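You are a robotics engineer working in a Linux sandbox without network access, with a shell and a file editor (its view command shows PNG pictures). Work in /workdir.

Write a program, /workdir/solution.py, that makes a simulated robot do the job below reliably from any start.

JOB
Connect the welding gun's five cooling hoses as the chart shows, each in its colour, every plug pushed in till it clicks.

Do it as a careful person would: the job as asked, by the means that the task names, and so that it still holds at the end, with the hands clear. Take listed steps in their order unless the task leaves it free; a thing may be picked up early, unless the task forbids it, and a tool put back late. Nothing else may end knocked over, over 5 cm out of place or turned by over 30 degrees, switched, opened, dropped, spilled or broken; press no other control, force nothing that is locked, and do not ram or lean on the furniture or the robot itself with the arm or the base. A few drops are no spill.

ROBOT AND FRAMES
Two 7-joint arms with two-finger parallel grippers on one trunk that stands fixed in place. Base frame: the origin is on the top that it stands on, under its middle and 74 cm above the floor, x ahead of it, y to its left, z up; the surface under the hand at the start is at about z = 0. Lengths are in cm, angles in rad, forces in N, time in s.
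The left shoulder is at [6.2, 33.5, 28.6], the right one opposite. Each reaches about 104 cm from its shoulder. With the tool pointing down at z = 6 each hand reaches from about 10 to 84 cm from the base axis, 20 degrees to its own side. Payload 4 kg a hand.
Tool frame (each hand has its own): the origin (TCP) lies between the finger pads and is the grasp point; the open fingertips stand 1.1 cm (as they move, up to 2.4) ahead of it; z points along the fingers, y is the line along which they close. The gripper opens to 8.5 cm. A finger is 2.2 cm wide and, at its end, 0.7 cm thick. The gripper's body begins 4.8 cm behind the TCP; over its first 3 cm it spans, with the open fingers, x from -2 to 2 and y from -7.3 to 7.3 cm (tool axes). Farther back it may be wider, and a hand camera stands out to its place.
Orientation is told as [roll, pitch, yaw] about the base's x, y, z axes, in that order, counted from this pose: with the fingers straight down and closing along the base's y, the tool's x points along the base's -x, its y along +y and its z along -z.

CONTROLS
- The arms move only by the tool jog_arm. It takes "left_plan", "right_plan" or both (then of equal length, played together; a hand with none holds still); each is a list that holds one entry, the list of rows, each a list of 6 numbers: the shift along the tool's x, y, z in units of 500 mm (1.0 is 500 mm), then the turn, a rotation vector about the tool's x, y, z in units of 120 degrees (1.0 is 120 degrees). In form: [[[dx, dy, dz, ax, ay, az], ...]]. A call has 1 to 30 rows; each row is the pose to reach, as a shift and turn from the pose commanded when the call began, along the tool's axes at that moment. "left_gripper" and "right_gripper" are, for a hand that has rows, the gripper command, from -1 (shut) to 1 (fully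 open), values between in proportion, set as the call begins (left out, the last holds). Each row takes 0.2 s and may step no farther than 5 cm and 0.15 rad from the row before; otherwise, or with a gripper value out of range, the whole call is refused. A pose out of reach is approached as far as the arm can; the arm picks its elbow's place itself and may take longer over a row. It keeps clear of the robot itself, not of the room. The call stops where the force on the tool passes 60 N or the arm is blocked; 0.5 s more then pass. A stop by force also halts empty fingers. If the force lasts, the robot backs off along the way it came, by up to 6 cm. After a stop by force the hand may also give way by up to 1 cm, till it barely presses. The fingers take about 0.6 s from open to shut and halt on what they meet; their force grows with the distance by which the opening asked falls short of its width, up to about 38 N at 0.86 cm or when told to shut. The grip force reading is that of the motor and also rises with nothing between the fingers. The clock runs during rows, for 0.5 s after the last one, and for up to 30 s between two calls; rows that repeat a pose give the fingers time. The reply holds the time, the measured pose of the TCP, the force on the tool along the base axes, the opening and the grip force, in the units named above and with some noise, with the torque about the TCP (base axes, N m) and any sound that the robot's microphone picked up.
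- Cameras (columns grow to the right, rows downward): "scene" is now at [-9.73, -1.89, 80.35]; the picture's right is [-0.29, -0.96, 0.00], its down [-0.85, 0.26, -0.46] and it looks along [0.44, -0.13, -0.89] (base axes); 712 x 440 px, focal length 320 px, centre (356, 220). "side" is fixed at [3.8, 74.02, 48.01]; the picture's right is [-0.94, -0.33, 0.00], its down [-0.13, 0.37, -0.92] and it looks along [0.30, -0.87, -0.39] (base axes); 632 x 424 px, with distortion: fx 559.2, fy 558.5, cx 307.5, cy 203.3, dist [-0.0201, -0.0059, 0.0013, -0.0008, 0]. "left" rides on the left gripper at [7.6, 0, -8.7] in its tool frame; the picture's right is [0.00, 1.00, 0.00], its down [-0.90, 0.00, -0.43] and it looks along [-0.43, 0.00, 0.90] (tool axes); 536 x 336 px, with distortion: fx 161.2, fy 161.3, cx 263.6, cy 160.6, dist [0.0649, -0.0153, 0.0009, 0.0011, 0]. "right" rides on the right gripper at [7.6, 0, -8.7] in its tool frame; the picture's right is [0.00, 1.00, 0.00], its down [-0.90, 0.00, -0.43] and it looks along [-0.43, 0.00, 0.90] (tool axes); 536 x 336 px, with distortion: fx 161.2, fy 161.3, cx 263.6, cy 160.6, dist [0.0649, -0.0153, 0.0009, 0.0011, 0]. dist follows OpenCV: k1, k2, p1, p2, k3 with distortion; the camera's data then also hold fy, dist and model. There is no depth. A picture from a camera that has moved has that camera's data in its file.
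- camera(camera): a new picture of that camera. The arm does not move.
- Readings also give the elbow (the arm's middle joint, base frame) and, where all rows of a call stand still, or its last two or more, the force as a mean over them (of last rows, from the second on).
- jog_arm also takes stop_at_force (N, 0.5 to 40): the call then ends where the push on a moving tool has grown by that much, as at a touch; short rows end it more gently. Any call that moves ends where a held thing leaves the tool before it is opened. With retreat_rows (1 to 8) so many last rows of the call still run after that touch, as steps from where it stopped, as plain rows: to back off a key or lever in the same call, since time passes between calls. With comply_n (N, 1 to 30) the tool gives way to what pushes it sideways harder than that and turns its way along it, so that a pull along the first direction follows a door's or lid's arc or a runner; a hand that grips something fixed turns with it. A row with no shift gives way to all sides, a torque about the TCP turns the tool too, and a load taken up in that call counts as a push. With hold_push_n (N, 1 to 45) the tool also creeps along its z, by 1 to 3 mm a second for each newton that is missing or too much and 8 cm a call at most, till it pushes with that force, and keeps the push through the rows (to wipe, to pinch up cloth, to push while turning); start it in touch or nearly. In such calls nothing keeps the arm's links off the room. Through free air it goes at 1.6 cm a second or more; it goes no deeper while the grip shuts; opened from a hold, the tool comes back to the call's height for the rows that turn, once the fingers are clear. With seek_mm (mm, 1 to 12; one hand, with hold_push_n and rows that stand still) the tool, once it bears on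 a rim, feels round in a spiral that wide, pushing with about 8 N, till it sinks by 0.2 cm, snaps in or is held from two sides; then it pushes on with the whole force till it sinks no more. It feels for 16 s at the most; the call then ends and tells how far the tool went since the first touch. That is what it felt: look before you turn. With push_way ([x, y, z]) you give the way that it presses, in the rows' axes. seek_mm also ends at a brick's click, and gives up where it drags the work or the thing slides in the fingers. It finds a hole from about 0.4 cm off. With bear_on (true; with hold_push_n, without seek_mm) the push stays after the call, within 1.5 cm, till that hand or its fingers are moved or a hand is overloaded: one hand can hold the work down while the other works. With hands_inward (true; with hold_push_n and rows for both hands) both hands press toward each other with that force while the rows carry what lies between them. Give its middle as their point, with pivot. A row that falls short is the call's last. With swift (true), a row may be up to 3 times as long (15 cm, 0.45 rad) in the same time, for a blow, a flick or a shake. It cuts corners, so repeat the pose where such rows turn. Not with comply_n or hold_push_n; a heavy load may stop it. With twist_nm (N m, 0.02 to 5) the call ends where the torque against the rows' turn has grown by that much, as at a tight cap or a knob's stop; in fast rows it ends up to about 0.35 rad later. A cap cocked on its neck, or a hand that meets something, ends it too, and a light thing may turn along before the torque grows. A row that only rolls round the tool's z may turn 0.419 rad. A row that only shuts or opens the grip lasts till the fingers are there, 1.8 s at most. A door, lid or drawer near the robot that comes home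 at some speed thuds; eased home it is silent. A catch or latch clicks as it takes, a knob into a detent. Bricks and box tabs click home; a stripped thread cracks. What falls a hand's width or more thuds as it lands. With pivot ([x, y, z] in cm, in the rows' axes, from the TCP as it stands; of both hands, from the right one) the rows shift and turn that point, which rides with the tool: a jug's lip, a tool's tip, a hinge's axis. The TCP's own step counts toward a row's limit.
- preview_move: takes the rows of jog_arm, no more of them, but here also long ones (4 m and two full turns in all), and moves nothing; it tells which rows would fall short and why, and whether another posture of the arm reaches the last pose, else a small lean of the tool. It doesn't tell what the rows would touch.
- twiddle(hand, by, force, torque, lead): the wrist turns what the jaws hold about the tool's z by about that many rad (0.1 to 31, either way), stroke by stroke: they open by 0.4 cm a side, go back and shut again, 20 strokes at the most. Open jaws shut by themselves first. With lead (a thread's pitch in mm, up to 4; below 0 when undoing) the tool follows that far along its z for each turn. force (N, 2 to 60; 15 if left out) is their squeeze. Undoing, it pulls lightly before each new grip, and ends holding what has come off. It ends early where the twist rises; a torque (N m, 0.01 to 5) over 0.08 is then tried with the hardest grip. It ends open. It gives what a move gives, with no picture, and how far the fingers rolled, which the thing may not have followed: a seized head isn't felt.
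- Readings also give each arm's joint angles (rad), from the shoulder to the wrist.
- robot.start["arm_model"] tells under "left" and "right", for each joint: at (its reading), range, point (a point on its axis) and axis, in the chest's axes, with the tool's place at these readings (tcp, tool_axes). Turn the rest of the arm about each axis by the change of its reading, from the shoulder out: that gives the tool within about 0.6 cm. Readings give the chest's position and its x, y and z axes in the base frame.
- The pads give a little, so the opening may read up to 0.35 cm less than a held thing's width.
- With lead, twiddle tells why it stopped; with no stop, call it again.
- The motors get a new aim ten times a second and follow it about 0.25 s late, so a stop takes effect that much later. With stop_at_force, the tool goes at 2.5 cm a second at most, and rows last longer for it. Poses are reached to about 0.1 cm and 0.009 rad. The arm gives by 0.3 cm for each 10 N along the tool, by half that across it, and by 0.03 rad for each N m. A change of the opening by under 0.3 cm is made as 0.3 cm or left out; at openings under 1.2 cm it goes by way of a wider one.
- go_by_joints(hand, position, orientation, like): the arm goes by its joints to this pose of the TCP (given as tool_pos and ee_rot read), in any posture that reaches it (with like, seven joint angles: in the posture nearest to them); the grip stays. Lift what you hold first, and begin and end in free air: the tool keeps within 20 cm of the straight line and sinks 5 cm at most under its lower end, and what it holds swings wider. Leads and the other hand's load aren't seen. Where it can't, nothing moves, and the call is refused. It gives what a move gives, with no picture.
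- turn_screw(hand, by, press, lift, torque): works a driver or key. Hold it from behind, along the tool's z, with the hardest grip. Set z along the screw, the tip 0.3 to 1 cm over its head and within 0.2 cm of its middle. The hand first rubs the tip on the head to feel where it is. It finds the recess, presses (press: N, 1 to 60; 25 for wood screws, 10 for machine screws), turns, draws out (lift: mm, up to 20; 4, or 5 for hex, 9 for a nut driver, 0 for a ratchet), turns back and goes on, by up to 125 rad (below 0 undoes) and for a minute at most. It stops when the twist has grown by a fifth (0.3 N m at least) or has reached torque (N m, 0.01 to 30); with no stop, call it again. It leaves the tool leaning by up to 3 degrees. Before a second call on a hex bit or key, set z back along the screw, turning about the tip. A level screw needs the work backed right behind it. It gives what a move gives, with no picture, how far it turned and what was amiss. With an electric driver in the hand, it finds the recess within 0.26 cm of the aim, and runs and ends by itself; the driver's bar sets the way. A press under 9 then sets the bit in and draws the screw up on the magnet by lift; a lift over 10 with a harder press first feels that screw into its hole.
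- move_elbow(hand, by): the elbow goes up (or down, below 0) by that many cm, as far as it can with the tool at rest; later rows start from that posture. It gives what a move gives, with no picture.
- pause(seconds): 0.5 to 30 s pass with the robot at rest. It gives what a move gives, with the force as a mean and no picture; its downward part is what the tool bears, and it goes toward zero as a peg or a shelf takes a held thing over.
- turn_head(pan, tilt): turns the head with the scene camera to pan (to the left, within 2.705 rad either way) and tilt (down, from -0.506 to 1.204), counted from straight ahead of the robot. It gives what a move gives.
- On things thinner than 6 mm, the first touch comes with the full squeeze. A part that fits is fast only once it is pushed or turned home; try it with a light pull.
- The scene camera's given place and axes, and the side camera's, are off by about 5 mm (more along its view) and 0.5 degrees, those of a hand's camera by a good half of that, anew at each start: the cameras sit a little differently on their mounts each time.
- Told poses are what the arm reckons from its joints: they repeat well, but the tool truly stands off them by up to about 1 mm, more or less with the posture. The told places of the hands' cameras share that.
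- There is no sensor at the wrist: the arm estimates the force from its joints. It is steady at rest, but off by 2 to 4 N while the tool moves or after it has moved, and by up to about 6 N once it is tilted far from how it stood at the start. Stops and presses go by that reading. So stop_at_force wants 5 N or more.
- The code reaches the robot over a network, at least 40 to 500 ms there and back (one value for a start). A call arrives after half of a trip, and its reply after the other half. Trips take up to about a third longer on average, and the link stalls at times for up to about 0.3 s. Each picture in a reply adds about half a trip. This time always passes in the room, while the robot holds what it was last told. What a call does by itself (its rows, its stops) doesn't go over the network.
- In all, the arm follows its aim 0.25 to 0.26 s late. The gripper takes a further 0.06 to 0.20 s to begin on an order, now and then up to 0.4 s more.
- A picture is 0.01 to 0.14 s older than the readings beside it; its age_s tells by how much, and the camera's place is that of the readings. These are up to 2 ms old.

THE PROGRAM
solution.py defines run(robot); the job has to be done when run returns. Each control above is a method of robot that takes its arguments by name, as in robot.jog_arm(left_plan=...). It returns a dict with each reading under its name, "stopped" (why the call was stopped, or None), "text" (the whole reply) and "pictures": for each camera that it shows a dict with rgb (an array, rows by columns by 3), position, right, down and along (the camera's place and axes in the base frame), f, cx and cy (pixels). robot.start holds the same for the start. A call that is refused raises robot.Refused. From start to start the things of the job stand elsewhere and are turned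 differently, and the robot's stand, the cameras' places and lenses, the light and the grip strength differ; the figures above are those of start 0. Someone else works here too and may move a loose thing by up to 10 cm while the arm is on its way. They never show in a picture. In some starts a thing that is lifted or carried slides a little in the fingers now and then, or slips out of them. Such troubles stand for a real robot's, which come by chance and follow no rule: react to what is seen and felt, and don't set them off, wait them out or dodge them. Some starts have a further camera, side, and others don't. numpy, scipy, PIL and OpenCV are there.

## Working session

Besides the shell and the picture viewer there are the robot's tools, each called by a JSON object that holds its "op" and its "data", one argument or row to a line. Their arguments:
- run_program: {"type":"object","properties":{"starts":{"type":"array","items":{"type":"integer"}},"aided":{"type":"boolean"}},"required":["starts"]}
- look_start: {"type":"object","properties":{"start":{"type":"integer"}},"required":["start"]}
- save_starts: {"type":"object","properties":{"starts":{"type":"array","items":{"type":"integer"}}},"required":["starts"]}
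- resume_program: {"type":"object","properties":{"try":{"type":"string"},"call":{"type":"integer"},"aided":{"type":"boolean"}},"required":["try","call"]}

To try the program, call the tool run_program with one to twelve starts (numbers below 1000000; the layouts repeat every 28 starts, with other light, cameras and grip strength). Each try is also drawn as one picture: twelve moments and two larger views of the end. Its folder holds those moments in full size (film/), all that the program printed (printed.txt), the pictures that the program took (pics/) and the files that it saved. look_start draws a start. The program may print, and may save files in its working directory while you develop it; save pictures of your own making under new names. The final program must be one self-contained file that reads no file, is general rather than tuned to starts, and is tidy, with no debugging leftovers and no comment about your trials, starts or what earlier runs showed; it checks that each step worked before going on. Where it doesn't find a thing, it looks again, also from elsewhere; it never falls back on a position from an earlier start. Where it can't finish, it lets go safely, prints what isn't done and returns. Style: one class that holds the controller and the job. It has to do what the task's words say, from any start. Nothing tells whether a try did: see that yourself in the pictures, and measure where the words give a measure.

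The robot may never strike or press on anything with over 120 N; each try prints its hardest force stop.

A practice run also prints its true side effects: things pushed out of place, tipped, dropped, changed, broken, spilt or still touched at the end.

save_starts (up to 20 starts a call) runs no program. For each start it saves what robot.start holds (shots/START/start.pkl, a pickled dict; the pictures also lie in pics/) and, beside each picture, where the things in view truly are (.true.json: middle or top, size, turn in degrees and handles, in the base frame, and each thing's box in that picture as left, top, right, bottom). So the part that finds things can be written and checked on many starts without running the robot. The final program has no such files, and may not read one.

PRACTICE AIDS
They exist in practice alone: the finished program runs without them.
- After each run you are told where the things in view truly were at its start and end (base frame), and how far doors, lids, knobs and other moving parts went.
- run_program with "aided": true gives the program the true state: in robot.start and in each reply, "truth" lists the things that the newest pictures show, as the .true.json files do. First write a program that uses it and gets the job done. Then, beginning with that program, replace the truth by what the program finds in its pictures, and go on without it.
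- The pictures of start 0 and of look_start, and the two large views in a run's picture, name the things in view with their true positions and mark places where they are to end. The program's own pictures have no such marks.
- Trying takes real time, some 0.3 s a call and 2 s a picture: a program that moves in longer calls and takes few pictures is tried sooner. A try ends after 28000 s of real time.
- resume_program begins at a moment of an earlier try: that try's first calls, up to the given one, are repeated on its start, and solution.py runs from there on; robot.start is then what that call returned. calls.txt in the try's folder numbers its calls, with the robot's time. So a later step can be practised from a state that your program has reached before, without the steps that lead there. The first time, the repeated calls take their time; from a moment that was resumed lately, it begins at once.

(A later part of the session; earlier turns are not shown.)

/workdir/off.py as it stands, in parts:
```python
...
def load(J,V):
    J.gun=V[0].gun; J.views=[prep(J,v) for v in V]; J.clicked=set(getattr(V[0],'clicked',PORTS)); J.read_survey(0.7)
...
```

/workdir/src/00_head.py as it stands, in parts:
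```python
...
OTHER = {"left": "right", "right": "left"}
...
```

```bash
cd /workdir; cat > fails.sh <<'EOF'
for f in "$@"; do echo "## $f"; awk '/^PLAN/{p=$0} /^GLIDE FAILED|^OTHER/{print substr(p,1,70); print prev; print $0} {prev=$0}' runs/$f/log.txt | sed 's/hand out of reach, approached as far as the arm can//; s/ F \[[^]]*\] gap [0-9.]*//' | cut -c1-220; done
EOF
sh fails.sh 012_start1 | head -48; sh fails.sh 012_start4 | head -20
```

```text
## 012_start1
PLAN connectF right [-4.36 -4.24  0.48] [ 1.64  0.12 -0.16] cost 4.7 2
  82.3 r n=22 st [42.54, 0.15, 17.37, 1.52, 0.12, -0.15] q [3.1, -0.9, 1.6, 1.8, 1.1, 1.3, -0.1]  right : row 19 (row 19: joint 1 at its end (1 is at the shoulder); short by 3.0 cm and 0.122 rad)
GLIDE FAILED right [42.86, 3.16, 8.33, 1.64, 0.12, -0.16] None
PLAN connectF right [-4.37 -4.24  0.47] [ 1.64  0.11 -0.16] cost 16.7 
  134.0 r n=22 st [42.04, -0.57, 17.32, 1.5, 0.1, -0.15] q [3.1, -0.9, 1.6, 1.8, 1.1, 1.3, -0.1]  right : row 18 (row 18: joint 1 at its end (1 is at the shoulder); short by 0.8 cm and 0.035 rad)
GLIDE FAILED right [42.85, 3.26, 8.32, 1.64, 0.11, -0.16] None
PLAN connectF right [-4.38 -4.23  0.47] [ 1.64  0.11 -0.16] cost 28.7 
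  185.5 r n=22 st [42.44, -0.38, 17.43, 1.5, 0.1, -0.15] q [3.1, -0.9, 1.6, 1.8, 1.1, 1.4, -0.2]  right : row 18 (row 18: joint 1 at its end (1 is at the shoulder); short by 0.5 cm and 0.017 rad)
GLIDE FAILED right [42.84, 3.26, 8.33, 1.64, 0.11, -0.16] None
PLAN connectF right [-4.34 -4.31  0.79] [ 1.62  0.28 -0.24] cost 41.5 
  245.8 r n=20 st [40.72, 4.12, 11.32, 1.49, 0.29, -0.15] q [3.1, -1.0, 1.6, 2.0, 1.3, 1.1, -0.4]  right : row 6 (row 6: joint 1 at its end (1 is at the shoulder); short by 0.8 cm and 0.017 rad)
GLIDE FAILED right [38.83, -15.58, 12.0, 0.0, 0.3, 0.0] None
PLAN connectF right [-10.55  -6.39   0.65] [ 1.95  0.16 -0.24] cost 6.
  308.8 r n=4 st [37.17, 0.54, 5.79, 1.94, 0.16, -0.24] q [3.1, -1.1, 1.7, 2.1, 1.5, 1.1, -0.1]  right : row 3 (row 3: joint 1 at its end (1 is at the shoulder); short by 1.7 cm and 0.0 rad)
GLIDE FAILED right [37.47, 1.52, 2.57, 1.95, 0.16, -0.24] None
PLAN connectD right [-19.31 -15.7    0.68] [2.06 0.56 0.  ] cost 2.9 2
  375.8 r n=15 st [35.58, -5.55, 12.1, 0.5, 0.52, -0.03] q [3.1, -0.8, 1.7, 2.4, 1.6, 1.1, -1.9]  right : row 10 (row 10: joint 1 at its end (1 is at the shoulder); short by 0.5 cm and 0.087 rad)
GLIDE FAILED right [38.82, -4.48, 12.0, 0.0, 0.6, 0.0] None
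PLAN connectD right [-14.37 -14.32   0.38] [1.75 0.26 0.  ] cost 0.2 2
  445.3 r n=20 st [38.18, -4.77, 12.06, 0.21, 0.3, 0.0] q [3.1, -1.0, 1.6, 2.1, 1.3, 1.3, -1.8]  right : row 18 (row 18: joint 1 at its end (1 is at the shoulder); short by 0.3 cm and 0.087 rad)
GLIDE FAILED right [38.83, -4.48, 12.0, 0.0, 0.3, 0.0] None
PLAN connectD right [-19.59  -5.97   0.41] [1.45 0.23 0.  ] cost 0.3 2
  573.8 r n=18 st [28.63, 0.37, 11.17, 1.44, 0.24, 0.0] q [3.1, -0.9, 1.6, 2.2, 1.2, 1.0, -0.6]  right : row 18 (row 18: joint 1 at its end (1 is at the shoulder); short by 3.0 cm and 0.0 rad)
GLIDE FAILED right [28.6, 0.59, 8.19, 1.45, 0.23, 0.0] None
PLAN connectD right [-20.26  -8.7    0.63] [1.45 0.07 0.  ] cost 0.8 2
  668.4 r n=17 st [29.22, -2.57, 17.96, 1.27, 0.06, -0.01] q [3.1, -0.7, 1.6, 2.0, 0.8, 1.2, -0.4]  right : row 13 (row 13: joint 1 at its end (1 is at the shoulder); short by 0.8 cm and 0.07 rad)
GLIDE FAILED right [28.09, -0.85, 8.61, 1.45, 0.07, 0.0] None
PLAN connectB right [-25.42   3.57   0.42] [1.64 0.29 0.  ] cost 1.2 2
  716.7 r n=16 st [24.66, 2.49, 17.72, 1.38, 0.26, 0.0] q [3.1, -0.6, 1.6, 2.1, 0.8, 0.8, -0.4]  right : row 11 (row 11: joint 1 at its end (1 is at the shoulder); short by 0.4 cm and 0.017 rad)
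GLIDE FAILED right [23.13, 9.67, 8.08, 1.64, 0.29, 0.0] None
PLAN connectK right [-21.55 -53.16   0.76] [-1.57 -0.05 -0.08] cost 5.
  764.4 r n=3 st [27.22, -44.96, 1.79, -1.5, -0.05, -0.07] q [2.2, -0.6, 2.6, 2.4, 0.7, 0.4, -1.7] {'stop_at_force': 8} stopped in row 3 (right hand): the force on the tool changed by as much as was asked; the commanded 
GLIDE FAILED right [27.0, -44.94, 0.76, -1.51, -0.05, -0.08] stopped in row 3 (right hand): the force on the tool changed by as much as was asked; the commanded pose now lies on the row's line, as far along as the tool g
PLAN shiftB right [-25.35   2.21   0.32] [ 1.64 -0.2   0.  ] cost 3.5 
  815.9 r n=24 st [26.78, -7.71, 18.62, 0.97, -0.13, 0.0] q [3.1, -0.7, 1.7, 1.9, 0.6, 1.3, -0.7]  right : row 16 (row 16: joint 1 at its end (1 is at the shoulder); short by 2.3 cm and 0.087 rad)
GLIDE FAILED right [22.96, 12.2, 8.16, 1.64, -0.2, 0.0] None
PLAN shiftB right [-25.61   6.4    0.1 ] [1.64 0.   0.  ] cost 4.0 2.4
  866.9 r n=14 st [26.48, -4.4, 18.48, 1.01, 0.0, 0.0] q [3.1, -0.6, 1.7, 2.0, 0.7, 1.2, -0.7]  right : row 6 (row 6: joint 1 at its end (1 is at the shoulder); short by 0.9 cm and 0.035 rad)
GLIDE FAILED right [22.79, 14.8, 8.1, 1.64, 0.0, 0.0] None
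PLAN connectC right [-32.94   9.92   0.39] [2.04 0.27 0.  ] cost 1.3 2
  1340.2 r n=18 st [20.97, 0.45, 18.19, 1.43, 0.2, 0.0] q [3.1, -0.5, 1.6, 2.1, 0.6, 0.8, -0.3]  right : row 11 (row 11: joint 1 at its end (1 is at the shoulder); short by 3.2 cm and 0.122 rad)
GLIDE FAILED right [16.41, 16.43, 8.11, 2.04, 0.27, 0.0] None
## 012_start4
PLAN connectF right [-16.32   3.59   0.4 ] [2.   0.27 0.  ] cost 0.9 2
  102.2 r n=15 st [33.41, 4.42, 17.55, 1.76, 0.25, -0.0] q [3.1, -0.9, 1.6, 1.8, 0.9, 1.1, 0.1]  right : row 11 (row 11: joint 1 at its end (1 is at the shoulder); short by 2.8 cm and 0.122 rad)
GLIDE FAILED right [33.1, 10.16, 8.1, 2.0, 0.27, 0.0] None
PLAN connectF right [-8.66  4.77  0.4 ] [1.61 0.28 0.  ] cost 1.0 2.4 
  219.1 r n=20 st [39.49, 5.82, 17.53, 1.49, 0.28, 0.01] q [3.1, -0.9, 1.6, 1.7, 1.0, 1.2, -0.1]  right : row 16 (row 16: joint 1 at its end (1 is at the shoulder); short by 1.6 cm and 0.035 rad)
GLIDE FAILED right [39.96, 11.07, 8.09, 1.61, 0.28, 0.0] None
PLAN connectF right [-16.57   1.59   0.38] [1.8  0.26 0.  ] cost 0.8 2
  329.4 r n=21 st [32.8, 4.7, 17.41, 1.71, 0.26, 0.01] q [3.1, -0.9, 1.6, 1.9, 0.9, 1.1, 0.0]  right : row 18 (row 18: joint 1 at its end (1 is at the shoulder); short by 3.5 cm and 0.087 rad)
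GLIDE FAILED right [32.42, 8.14, 8.12, 1.8, 0.26, 0.0] None
PLAN connectC right [-20.54  -1.18   0.38] [1.57 0.25 0.  ] cost 0.6 2
  775.8 r n=14 st [28.42, 3.06, 17.33, 1.48, 0.25, 0.0] q [3.1, -0.7, 1.6, 2.0, 0.9, 1.0, -0.3]  right : row 11 (row 11: joint 1 at its end (1 is at the shoulder); short by 2.2 cm and 0.087 rad)
GLIDE FAILED right [27.97, 5.35, 8.12, 1.57, 0.25, 0.0] None
PLAN connectA right [-29.57   8.66   0.37] [1.68 0.25 0.  ] cost 1.7 2
  994.0 r n=16 st [22.96, -0.19, 18.17, 1.18, 0.2, 0.0] q [3.1, -0.5, 1.6, 2.1, 0.7, 0.9, -0.6]  right : row 9 (row 9: joint 1 at its end (1 is at the shoulder); short by 0.6 cm and 0.017 rad)
GLIDE FAILED right [19.19, 15.24, 8.12, 1.68, 0.25, 0.0] None
PLAN connectH left [-24.59 -48.83   0.42] [-1.5   0.28  0.  ] cost 4.5
  1050.0 l n=24 st [23.7, -40.34, 11.96, -1.21, 0.29, -0.0] q [1.3, 1.0, -0.1, 0.8, 0.2, 1.1, -0.2]  left : row 9 (row 9: the arm would meet the other arm; short by 0.1 cm and 0.157 rad)
GLIDE FAILED left [38.9, -25.8, 12.0, -0.0, 0.3, 0.0] None
PLAN connectF right [-24.1   -8.76   0.52] [2.08 0.06 0.  ] cost 0.2 2
```

```bash
cd /workdir; grep -E '^  [0-9.]+ r|^==|^PLAN|UNW' runs/012_start1/log.txt | head -32 | sed 's/ F \[[^]]*\] gap [0-9.]*//' | cut -c1-140; for s in 1 2 4 5 6 7 8 9 10 11 12 13; do python - <<EOF
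import re
n={'l':0,'r':0}; first={}; tot=0
for l in open('runs/012_start$s/log.txt'):
    m=re.match(r'  ([\d.]+) ([lr]) .* q \[([^\]]*)\]',l)
    if m:
        q=list(map(float,m[3].split(','))); tot+=1
        if q[1]<-0.05: n[m[2]]+=1; first.setdefault(m[2],m[1])
print($s,n,tot,first)
EOF
done; python - <<'EOF'
import pickle,numpy as np
s=pickle.load(open('shots/0/start.pkl','rb'))
for h in('left','right'):
    m=s['arm_model'][h]
    for k in m: print(h,k,np.round(m[k],3).tolist())
EOF
```

```text
  21.9 r n=19 st [32.2, -18.84, 13.89, 1.6, -0.0, -0.0] q [2.8, -0.3, 2.1, 2.2, 0.3, 0.8, 0.8] 
  25.8 r n=16 st [30.33, -32.26, 16.97, -0.01, -0.1, -0.01] q [2.4, -0.1, 2.4, 2.2, 0.1, 1.0, -0.1] 
  29.7 r n=16 st [29.05, -39.61, 14.33, -0.9, 0.13, -0.15] q [2.4, -0.1, 2.5, 2.4, 0.4, 0.8, -1.1] 
  32.1 r n=9 st [32.26, -28.63, 13.98, -1.6, 0.0, -0.0] q [2.6, -0.1, 2.4, 2.3, 0.1, 0.8, -1.8] 
  36.1 r n=6 st [33.67, -40.12, 20.18, -1.59, 0.29, -0.12] q [2.6, -0.2, 2.5, 2.1, 0.4, 1.1, -1.9] 
  39.0 r n=11 st [37.97, -47.9, 21.64, -0.74, 0.01, 0.07] q [1.9, -0.2, 2.3, 1.9, 0.1, 1.0, -0.3] 
  41.8 r n=11 st [36.42, -16.84, 24.14, -0.08, -0.12, -0.03] q [2.7, -0.4, 2.1, 1.8, 0.3, 1.3, -0.8] 
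  43.7 r n=6 st [38.14, -19.41, 22.35, -0.56, -0.13, 0.01] q [2.6, -0.3, 2.2, 1.8, 0.2, 1.2, -1.1] 
  46.5 r n=8 st [23.38, -6.01, 22.66, -1.07, 0.08, 0.01] q [3.1, -0.4, 1.6, 2.0, 0.5, 1.3, -2.7]  right hand out of reach, approached as far
  50.2 r n=15 st [34.96, -51.5, 22.06, -0.5, -0.0, -0.01] q [1.7, -1.1, 1.1, 1.9, 1.0, 1.8, -1.1] 
== survey0 t=65 view7 r0.93[-25.4, 3.7, 0.9] r0.74[-21.5, -53.8, 1.2]!0.5 r0.93[-7.5, 2.8, 1.0]!lone b0.94[-9.2, -55.4, 1.1] b0.94[-2.7, -59
PLAN connectF right [-4.36 -4.24  0.48] [ 1.64  0.12 -0.16] cost 4.7 2.4 1.6 
  82.3 r n=22 st [42.54, 0.15, 17.37, 1.52, 0.12, -0.15] q [3.1, -0.9, 1.6, 1.8, 1.1, 1.3, -0.1]  right hand out of reach, approached as far
  86.1 r n=16 st [36.36, -16.84, 24.0, -0.08, -0.11, -0.03] q [2.6, -0.6, 1.7, 1.8, 0.5, 1.4, -1.1] 
  88.0 r n=6 st [38.08, -19.47, 22.31, -0.57, -0.13, 0.0] q [2.5, -0.5, 1.8, 1.8, 0.4, 1.3, -1.4] 
  90.5 r n=8 st [23.55, -5.99, 22.76, -1.07, 0.08, 0.0] q [3.1, -0.5, 1.6, 1.9, 0.6, 1.3, -2.7]  right hand out of reach, approached as far 
  93.6 r n=12 st [33.67, -40.04, 20.14, -1.59, 0.29, -0.13] q [2.1, -0.6, 1.6, 2.1, 0.8, 1.5, -2.4] 
  96.4 r n=11 st [38.07, -47.84, 21.69, -0.74, 0.01, 0.07] q [1.7, -1.1, 1.2, 1.9, 0.9, 1.6, -1.4] 
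  98.0 r n=5 st [35.04, -51.42, 22.1, -0.5, -0.0, -0.0] q [1.7, -1.1, 1.1, 1.9, 0.9, 1.8, -1.1] 
== survey1 t=113 view18 r0.93[-25.4, 3.7, 0.8] r0.73[-21.5, -53.8, 1.2] r0.93[-7.5, 2.8, 0.9]!lone b0.94[-2.6, -59.4, 1.2] b0.94[-9.1, -55.5
PLAN connectF right [-4.37 -4.24  0.47] [ 1.64  0.11 -0.16] cost 16.7 2.4 1.6 
  134.0 r n=22 st [42.04, -0.57, 17.32, 1.5, 0.1, -0.15] q [3.1, -0.9, 1.6, 1.8, 1.1, 1.3, -0.1]  right hand out of reach, approached as far
  137.9 r n=16 st [36.43, -16.87, 24.05, -0.08, -0.11, -0.03] q [2.6, -0.5, 1.7, 1.8, 0.5, 1.4, -1.1] 
  139.7 r n=6 st [38.09, -19.43, 22.38, -0.57, -0.13, 0.01] q [2.5, -0.5, 1.8, 1.8, 0.4, 1.2, -1.3] 
  142.4 r n=8 st [23.58, -6.11, 22.68, -1.06, 0.08, 0.0] q [3.1, -0.4, 1.7, 1.9, 0.5, 1.3, -2.6]  right hand out of reach, approached as far
  145.6 r n=12 st [33.67, -40.07, 20.32, -1.59, 0.3, -0.13] q [2.1, -0.6, 1.6, 2.1, 0.7, 1.4, -2.4] 
  148.4 r n=11 st [38.05, -47.87, 21.65, -0.74, 0.01, 0.07] q [1.7, -1.0, 1.2, 1.9, 0.9, 1.6, -1.4] 
  150.1 r n=5 st [35.0, -51.43, 22.04, -0.5, -0.0, -0.0] q [1.7, -1.1, 1.1, 1.9, 0.9, 1.8, -1.1] 
== survey2 t=165 view29 r0.94[-25.4, 3.7, 0.8] r0.72[-21.5, -53.9, 1.2] r0.93[-7.5, 2.8, 1.0]!lone b0.94[-2.6, -59.4, 1.2] b0.94[-9.1, -55.5
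PLAN connectF right [-4.38 -4.23  0.47] [ 1.64  0.11 -0.16] cost 28.7 2.4 1.6 
  185.5 r n=22 st [42.44, -0.38, 17.43, 1.5, 0.1, -0.15] q [3.1, -0.9, 1.6, 1.8, 1.1, 1.4, -0.2]  right hand out of reach, approached as far
  189.3 r n=16 st [36.36, -16.89, 23.94, -0.08, -0.11, -0.03] q [2.6, -0.6, 1.7, 1.8, 0.5, 1.4, -1.1] 
1 {'l': 0, 'r': 259} 478 {'r': '21.9'}
2 {'l': 0, 'r': 0} 731 {}
4 {'l': 0, 'r': 235} 531 {'r': '5.3'}
5 {'l': 0, 'r': 0} 546 {}
6 {'l': 0, 'r': 0} 561 {}
7 {'l': 0, 'r': 0} 482 {}
8 {'l': 0, 'r': 0} 543 {}
9 {'l': 0, 'r': 0} 586 {}
10 {'l': 0, 'r': 0} 484 {}
11 {'l': 0, 'r': 0} 511 {}
12 {'l': 0, 'r': 225} 504 {'r': '4.7'}
13 {'l': 0, 'r': 0} 512 {}
left at [0.43, 0.209, -0.304, 1.512, 0.063, 1.429, 2.405]
left range [[-3.054, 3.054], [-2.199, 2.199], [-3.054, 3.054], [0.035, 2.531], [-3.054, 3.054], [-2.042, 2.042], [-3.054, 3.054]]
left point [[6.0, 33.0, -12.83], [6.22, 33.49, 0.0], [10.46, 32.24, 20.58], [14.01, 29.95, 41.2], [28.88, 15.61, 38.3], [36.63, 8.55, 36.81], [36.62, 8.54, 20.06]]
left axis [[0.0, 0.0, -1.0], [0.417, 0.909, 0.0], [0.189, -0.087, 0.978], [0.664, 0.745, -0.062], [0.733, -0.665, -0.141], [0.672, 0.741, -0.0], [-0.0, 0.0, -1.0]]Traceback (most recent call last):
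  File "<stdin>", line 5, in <module>
    return _wrapfunc(a, 'round', decimals=decimals, out=out)
    return _wrapit(obj, method, *args, **kwds)
    result = getattr(arr, method)(*args, **kwds)
numpy._core._exceptions._UFuncOutputCastingError: Cannot cast ufunc 'multiply' output from dtype('float64') to dtype('bool') with casting rule 'same_kind'
```

```bash
cd /workdir; ls; wc -l src/*.py dev1.py; cat src/00_head.py src/10_motion.py
```

```text
ba0.py
base.py
coarse.py
dev1.py
dev2.py
fails.sh
geo.py
gv.py
inhand.py
lv.py
mont.py
off.py
pics
pm.py
rep.py
runs
shots
show.py
solution.py
src
src_v1
src_v2
start0
t_cloud.py
t_col.py
t_cov.py
t_cov2.py
t_det.py
t_draw.py
t_gun.py
t_plan.py
t_prof.py
t_rng.py
t_sc.py
t_seat.py
t_seed.py
t_tr.py
t_wb.py
top.py
tri.py
v
  106 src/00_head.py
  171 src/10_motion.py
  107 src/20_camera.py
  126 src/30_gun.py
  259 src/40_hoses.py
  250 src/50_plan.py
  228 src/60_act.py
   80 dev1.py
 1327 total
"""Connects the five cooling hoses of the welding gun as its chart shows.

Each round looks the bench over with both hand cameras and then does one thing:
it plugs in one end of a hose, or lays an awkward end where it can be taken well.

Lengths are in cm, angles in rad and forces in N.  A "stance" of a hand is
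[x, y, z, yaw, lean, roll]: the place of the fingertips, the heading of what
they hold, how far they point forward along it and how far they roll round it.
"""
import itertools
from types import SimpleNamespace

import cv2
import numpy as np
from scipy.optimize import least_squares
from scipy.spatial.distance import cdist
from scipy.spatial.transform import Rotation
from scipy.special import expit

# The chart: colour, left port, right port, in an order in which the hoses tangle little.
CHART = (("yellow", "F", "G"), ("blue", "D", "J"), ("red", "B", "K"), ("blue", "C", "E"), ("red", "A", "H"))
INNER_PORTS = "EH"
PORT_COLOUR = {name: colour for colour, *names in CHART for name in names}
HOSE_LENGTH = {"yellow": 30.0, "blue": 43.0, "red": 54.0}
HOSE_RADIUS = 0.38
BEND_COST = 2.0

# Hues as log ratios of red and of blue to green.  The brass nipples look yellow.
HUES = {"red": (0.8, -0.08), "blue": (-0.38, 0.43), "yellow": (0.19, -0.68)}
COLOURS = tuple(HUES)

# The gun in its own frame: x into it, y to the left, from the table under the mouth of port A.
PORTS = {"A": (0.0, 4.5), "B": (-4.3, 4.5), "C": (-8.6, 4.5), "D": (-12.9, 4.5),
         "E": (-19.0, 6.0), "F": (-24.0, 6.0), "G": (-30.0, 9.2), "H": (-34.3, 9.2),
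         "J": (-39.3, 3.6), "K": (-43.6, 3.6)}
LABEL_FROM_PORT = (0.55, 0.0, 2.18)
BRASS, GREEN, COPPER = (0.22, -0.65), (-0.07, -0.22), (0.5, -0.5)
GUN_BLOCKS = (((0.6, -15.3, 1.0), (5.0, 2.1, 8.2), BRASS),
              ((0.6, -27.0, 1.0), (11.6, -15.9, 11.9), GREEN),
              ((0.6, -36.5, 7.7), (5.3, -27.4, 12.7), COPPER),
              ((0.6, -45.9, 1.0), (5.3, -27.4, 7.1), COPPER))
GUN_FITTINGS = (((0.2, -50.5, 0.0), (13.0, 4.0, 1.0)), ((1.8, -52.0, 2.5), (4.2, -36.0, 12.6)))

# Boxes to keep out of: chart, caddy and wall in the gun's frame; post and arm bases in the base frame.
BENCH = (((12, -44, 0), (30, 0, 45)), ((-50, 16.5, 0), (15, 70, 6.5)), ((-60, -99, 0), (30, -81, 99)))
STAND = (((-8, -5.5, 0), (9, 5.5, 14)), ((-8, -4, 0), (5, 4, 80)),
         ((0, 27.5, 0), (12, 39.5, 70)), ((0, -39.5, 0), (12, -27.5, 70)))
WRIST_LINE = 18.0

# Where each camera looks at the labels from: side, height, yaw and lean, in the gun's frame.
OUTLOOKS = {"left": ((8, 27, 0.9, 0.25), (2, 25, 1.6, 0.0), (-22, 25, -1.6, 0.0)),
            "right": ((-52, 27, -0.9, 0.25), (-45, 25, -1.6, 0.0), (-20, 25, 1.6, 0.0))}
SURVEY_PICTURES = 5

# A plug's parts along its axis, from the middle of its sleeve: from, to, radius.
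SLEEVE_RADIUS, SLEEVE_HALF, NIPPLE_TIP, FERRULE_END = 0.8, 1.4, 3.0, -2.2
PLUG_PARTS = {"nipple": (SLEEVE_HALF, NIPPLE_TIP, 0.39), "sleeve": (-SLEEVE_HALF, SLEEVE_HALF, SLEEVE_RADIUS),
              "ferrule": (FERRULE_END, -SLEEVE_HALF, 0.48), "hose": (-9.0, FERRULE_END, 0.35)}

# Corrections to try when a plug will not enter: sideways, up, lean.
PROBES = ((0, 0, 0), (0, 0.17, 0), (0, -0.17, 0), (-0.17, 0, 0), (0.17, 0, 0), (0, 0, 0.05), (0, 0, -0.05),
          (0.14, 0.2, 0), (-0.14, -0.2, 0), (-0.14, 0.2, 0), (0.14, -0.2, 0), (0, 0.36, 0), (0, -0.36, 0))

HANDS = ("left", "right")
OTHER = {"left": "right", "right": "left"}
SIDE = {"left": 1, "right": -1}
UPPER_ARM, FOREARM, WRIST, FINGERTIP = 42.0, 31.4, 31.0, 2.4
CAMERA = np.array([7.6, 0.0, -8.7])
FINGERS_DOWN = np.diag([-1.0, 1.0, -1.0])
CAMERA_AHEAD = np.diag([1.0, -1.0, -1.0])
READY_GAP = 2.4
# Ways to pinch: the opening on the way down, how near the tips go to the table, and a cost.
PINCHES = ((READY_GAP, 0.1, 0.0), (1.5, 0.1, 1.5), (READY_GAP, 0.8, 2.5))
LEANS = (0.15, 0.3, 0.45, 0.6)
HOVER, CARRY_HEIGHT, TRAVEL_HEIGHT = 8.0, 12.0, 17.0
ROUNDS = 45


class Trouble(Exception):
    """A step did not work out."""


class HoseJob:
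    """The controller and the job."""

    def __init__(self, robot):
        self.robot = robot
        self.now = dict(robot.start)
        chest = np.array(robot.start["chest position"])
        self.shoulder = {hand: chest + robot.start["arm_model"][hand]["point"][1] for hand in HANDS}
        self.mount = {hand: np.zeros(6) for hand in HANDS}
        self.grey = {}
        self.chance = np.random.default_rng(1)
        self.gun = None
        self.outlooks = {}
        self.views = []
        self.plugs = []
        self.seated = {}
        self.clicked = set()
        self.untraced = np.zeros((0, 4))
        self.bad_spots = np.zeros((0, 2))
        self.used_spots = np.zeros((0, 2))
        self.bad_ports = []
        self.tries = []
        self.held = None

    # ------------------------------------------------------------------ motion

    @staticmethod
    def wrap(angle):
        return (angle + np.pi) % (2 * np.pi) - np.pi

    @staticmethod
    def unit(vectors):
        return vectors / np.linalg.norm(vectors, axis=-1, keepdims=True)

    @staticmethod
    def direction(yaw, pitch):
        flat = np.cos(pitch)
        return np.stack(np.broadcast_arrays(np.cos(yaw) * flat, np.sin(yaw) * flat, np.sin(pitch)), -1)

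    @staticmethod
    def heading(vectors):
        return np.arctan2(vectors[..., 1], vectors[..., 0])

    @staticmethod
    def pose_of(stance):
        """The TCP and the tool axes of a stance, or of an array of stances."""
        stance = np.asarray(stance, float)
        turns = stance[..., [3, 5, 4]] * [1, 1, -1]
        axes = Rotation.from_euler("ZXY", turns).as_matrix() @ CAMERA_AHEAD
        return stance[..., :3] - FINGERTIP * axes[..., 2], axes

    def backed(self, stance, distance):
        """Stances drawn back along the fingers."""
        along = self.pose_of(stance)[1][..., 2]
        return stance - np.concatenate([along * np.expand_dims(distance, -1), 0 * along], -1)

    def pose(self, hand):
        axes = Rotation.from_euler("xyz", self.now[hand + "_ee_rot"]).as_matrix() @ FINGERS_DOWN
        return np.array(self.now[hand + "_tool_pos"]), axes

    def stance(self, hand):
        """The present stance, its yaw counted the way in which the wrist is wound."""
        tcp, axes = self.pose(hand)
        yaw, roll, lean = Rotation.from_matrix(axes @ CAMERA_AHEAD).as_euler("ZXY") * [1, 1, -1]
        joints = self.now[hand + "_joint angles"]
        forearm = tcp - WRIST * axes[:, 2] - self.now[hand + "_elbow"]
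        wound = joints[6] + joints[4] * np.cos(joints[5])
        guess = self.heading(forearm) - SIDE[hand] * wound
        return np.r_[tcp + FINGERTIP * axes[:, 2], guess + self.wrap(yaw - guess), lean, roll]

    def gap(self, hand):
        return self.now[hand + "_finger_gap"]

    def force(self, hand):
        return np.array(self.now[hand + "_wrist_force"])

    def jog(self, hand, rows, gap=None, **options):
        """One call of jog_arm; the rows hold shifts (cm) and turns (rad) in the tool's axes."""
        options[hand + "_plan"] = [(np.asarray(rows) / ([50.0] * 3 + [np.radians(120)] * 3)).tolist()]
        if gap is not None:
            options[hand + "_gripper"] = float(np.clip(gap / 4.25 - 1, -1, 1))
        self.now = self.robot.jog_arm(**options)
        return self.now

    def rows_to(self, hand, stances):
        tcp, axes = self.pose(hand)
        places, turned = self.pose_of(stances)
        return np.hstack([(places - tcp) @ axes, Rotation.from_matrix(axes.T @ turned).as_rotvec()])

    def spread(self, way, step, turn=0.13):
        """Stances along a way, close enough together for one row each."""
        stances = []
        for start, end in zip(way, way[1:]):
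            change = np.asarray(end) - start
            angle = np.linalg.norm(change[3:]) + 0.3 * np.abs(change[4:]).sum()
            shift = np.linalg.norm(change[:3]) + FINGERTIP * np.abs(change[4:]).sum()
            count = int(np.ceil(max(shift / step, angle / turn, 1)))
            stances.extend(start + change * k / count for k in range(1, count + 1))
        return np.array(stances)

    def glide(self, hand, way, step=4.0, **options):
        """Takes a hand through these stances.  Tells whether it arrived without a stop."""
        path = self.spread([self.stance(hand), *way], step)
        for part in np.array_split(path, -(-len(path) // 24)):
            if self.jog(hand, self.rows_to(hand, part), **options)["stopped"]:
                return False
            left = self.rows_to(hand, part[-1:])[0]
            if np.linalg.norm(left[:3]) > 1.5 or np.linalg.norm(left[3:]) > 0.09:
                return False
        return True

    def move(self, hand, way, step=4.0):
        if not self.glide(hand, way, step):
            raise Trouble(f"the {hand} hand did not get through")

    def set_gap(self, hand, gap):
        self.jog(hand, np.zeros((2, 6)), gap)

    def arm_to(self, hand, stances):
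        """From the shoulder to the wrist."""
        tcp, axes = self.pose_of(stances)
        return tcp - WRIST * axes[..., 2] - self.shoulder[hand]

    def reach_margin(self, hand, stances):
        """How far (cm) the wrist stays inside what it reaches without the upper arm tipping backward."""
        arm = self.arm_to(hand, stances)
        distance = np.linalg.norm(arm, axis=-1)
        upright = np.hypot(np.linalg.norm(arm[..., :2], axis=-1), arm[..., 2] - UPPER_ARM) - FOREARM
        wound = np.abs(np.asarray(stances)[..., 3] - self.heading(arm))
        return np.min([distance - 25.5, 72.0 - distance, upright, 15 * (2.7 - wound)], axis=0)

    def eased(self, hand, way):
        """A way in short steps, the hand tilted and turned about its fingertips where it would not reach."""
        stances = self.spread([self.stance(hand), *way], 3.9, 0.128)
        for _ in range(5):
            arm = self.arm_to(hand, stances)
            flat, height, bearing = np.linalg.norm(arm[:, :2], axis=1), arm[:, 2], self.heading(arm)
            near, far = (np.sqrt(np.maximum(limit ** 2 - height ** 2, 0)) for limit in (27.5, 70.0))
            upright = 3 + np.sqrt(np.maximum(FOREARM ** 2 - np.maximum(UPPER_ARM - height, 0) ** 2, 0))
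            wanted = np.clip(flat, np.maximum(near, upright), far)
            tilt = np.clip((wanted - flat) / (WRIST + FINGERTIP), -0.15, 0.15)
            ahead = np.clip((WRIST_LINE - self.shoulder[hand][0] - arm[:, 0]) / (WRIST + FINGERTIP), 0, 0.15)
            yaw = stances[:, 3] = np.clip(stances[:, 3], bearing - 2.7, bearing + 2.7)
            stances[:, 4] -= tilt * np.cos(bearing - yaw) + ahead * np.cos(yaw)
            stances[:, 5] -= tilt * np.sin(bearing - yaw) - ahead * np.sin(yaw)
        return list(stances)

    def travel(self, hand, goal, gap=READY_GAP):
        """Takes an empty hand to a goal, high over the hoses.  Tells whether it arrived."""
        way = [np.r_[end[:2], max(end[2], TRAVEL_HEIGHT), end[3:]] for end in (self.stance(hand), goal)]
        return self.glide(hand, self.eased(hand, way + [goal]), gap=gap)

    def park(self, hand, aside):
        """Takes a hand at least that far out on its own side, with the elbow up."""
        here = self.stance(hand)
        if SIDE[hand] * here[1] < aside - 2 or here[2] < TRAVEL_HEIGHT - 1:
            goal = np.array([35, SIDE[hand] * min(aside, 75), 22, SIDE[hand] * 0.5, 0, 0])
            if not self.travel(hand, goal):
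                self.unwind(hand)
                self.travel(hand, goal)
        joints = self.now[hand + "_joint angles"]
        if abs(joints[1] * np.sin(joints[2])) > 0.25:
            self.now = self.robot.move_elbow(hand=hand, by=20)

    def make_room(self, hand, stances):
        """Takes the other hand out of the way of this one, as it stands and at these stances."""
        centres, radii = self.hand_balls([self.stance(hand), *stances])
        self.park(OTHER[hand], max((radii - SIDE[hand] * centres[..., 1]).max() + 18, 32))

    def unwind(self, hand):
        """Brings an arm that has got into a bad posture back into its usual one."""
        tcp, axes = self.pose_of([self.shoulder[hand][0] + 33, self.shoulder[hand][1] * 0.8, 26, 0, 0, 0])
        turns = Rotation.from_matrix(axes @ FINGERS_DOWN).as_euler("xyz")
        try:
            self.now = self.robot.go_by_joints(hand=hand, position=tcp.tolist(), orientation=turns.tolist(),
                                               like=[0.2, 0.2, 0.0, 1.7, 0.0, 1.3, 0.0])
        except self.robot.Refused as refusal:
            print(refusal)

    def looking_from(self, camera, turns):
        """The stances, turned by this yaw, lean and roll, that bring the hand's camera to these places."""
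        stances = np.concatenate([np.zeros_like(turns), turns], -1).astype(float)
        tcp, axes = self.pose_of(stances)
        stances[..., :3] = camera - tcp - axes @ CAMERA
        return stances


    def sight(self, stances, points):
        """The rays from the hand's camera at each stance to the points, and which ones it sees."""
        tcp, axes = self.pose_of(stances)
        rays = points - (tcp + axes @ CAMERA)[:, None]
        forward, across, down = np.moveaxis(rays @ axes, -1, 0)
        depth = np.maximum(0.9 * down - 0.43 * forward, 0.01)
        row, column = (-0.9 * forward - 0.43 * down) / depth, np.abs(across) / depth
        return rays, (depth > 5) & (column < 1.3) & (row > -0.8) & (row < np.maximum(0.06, 0.55 * column - 0.15))
```

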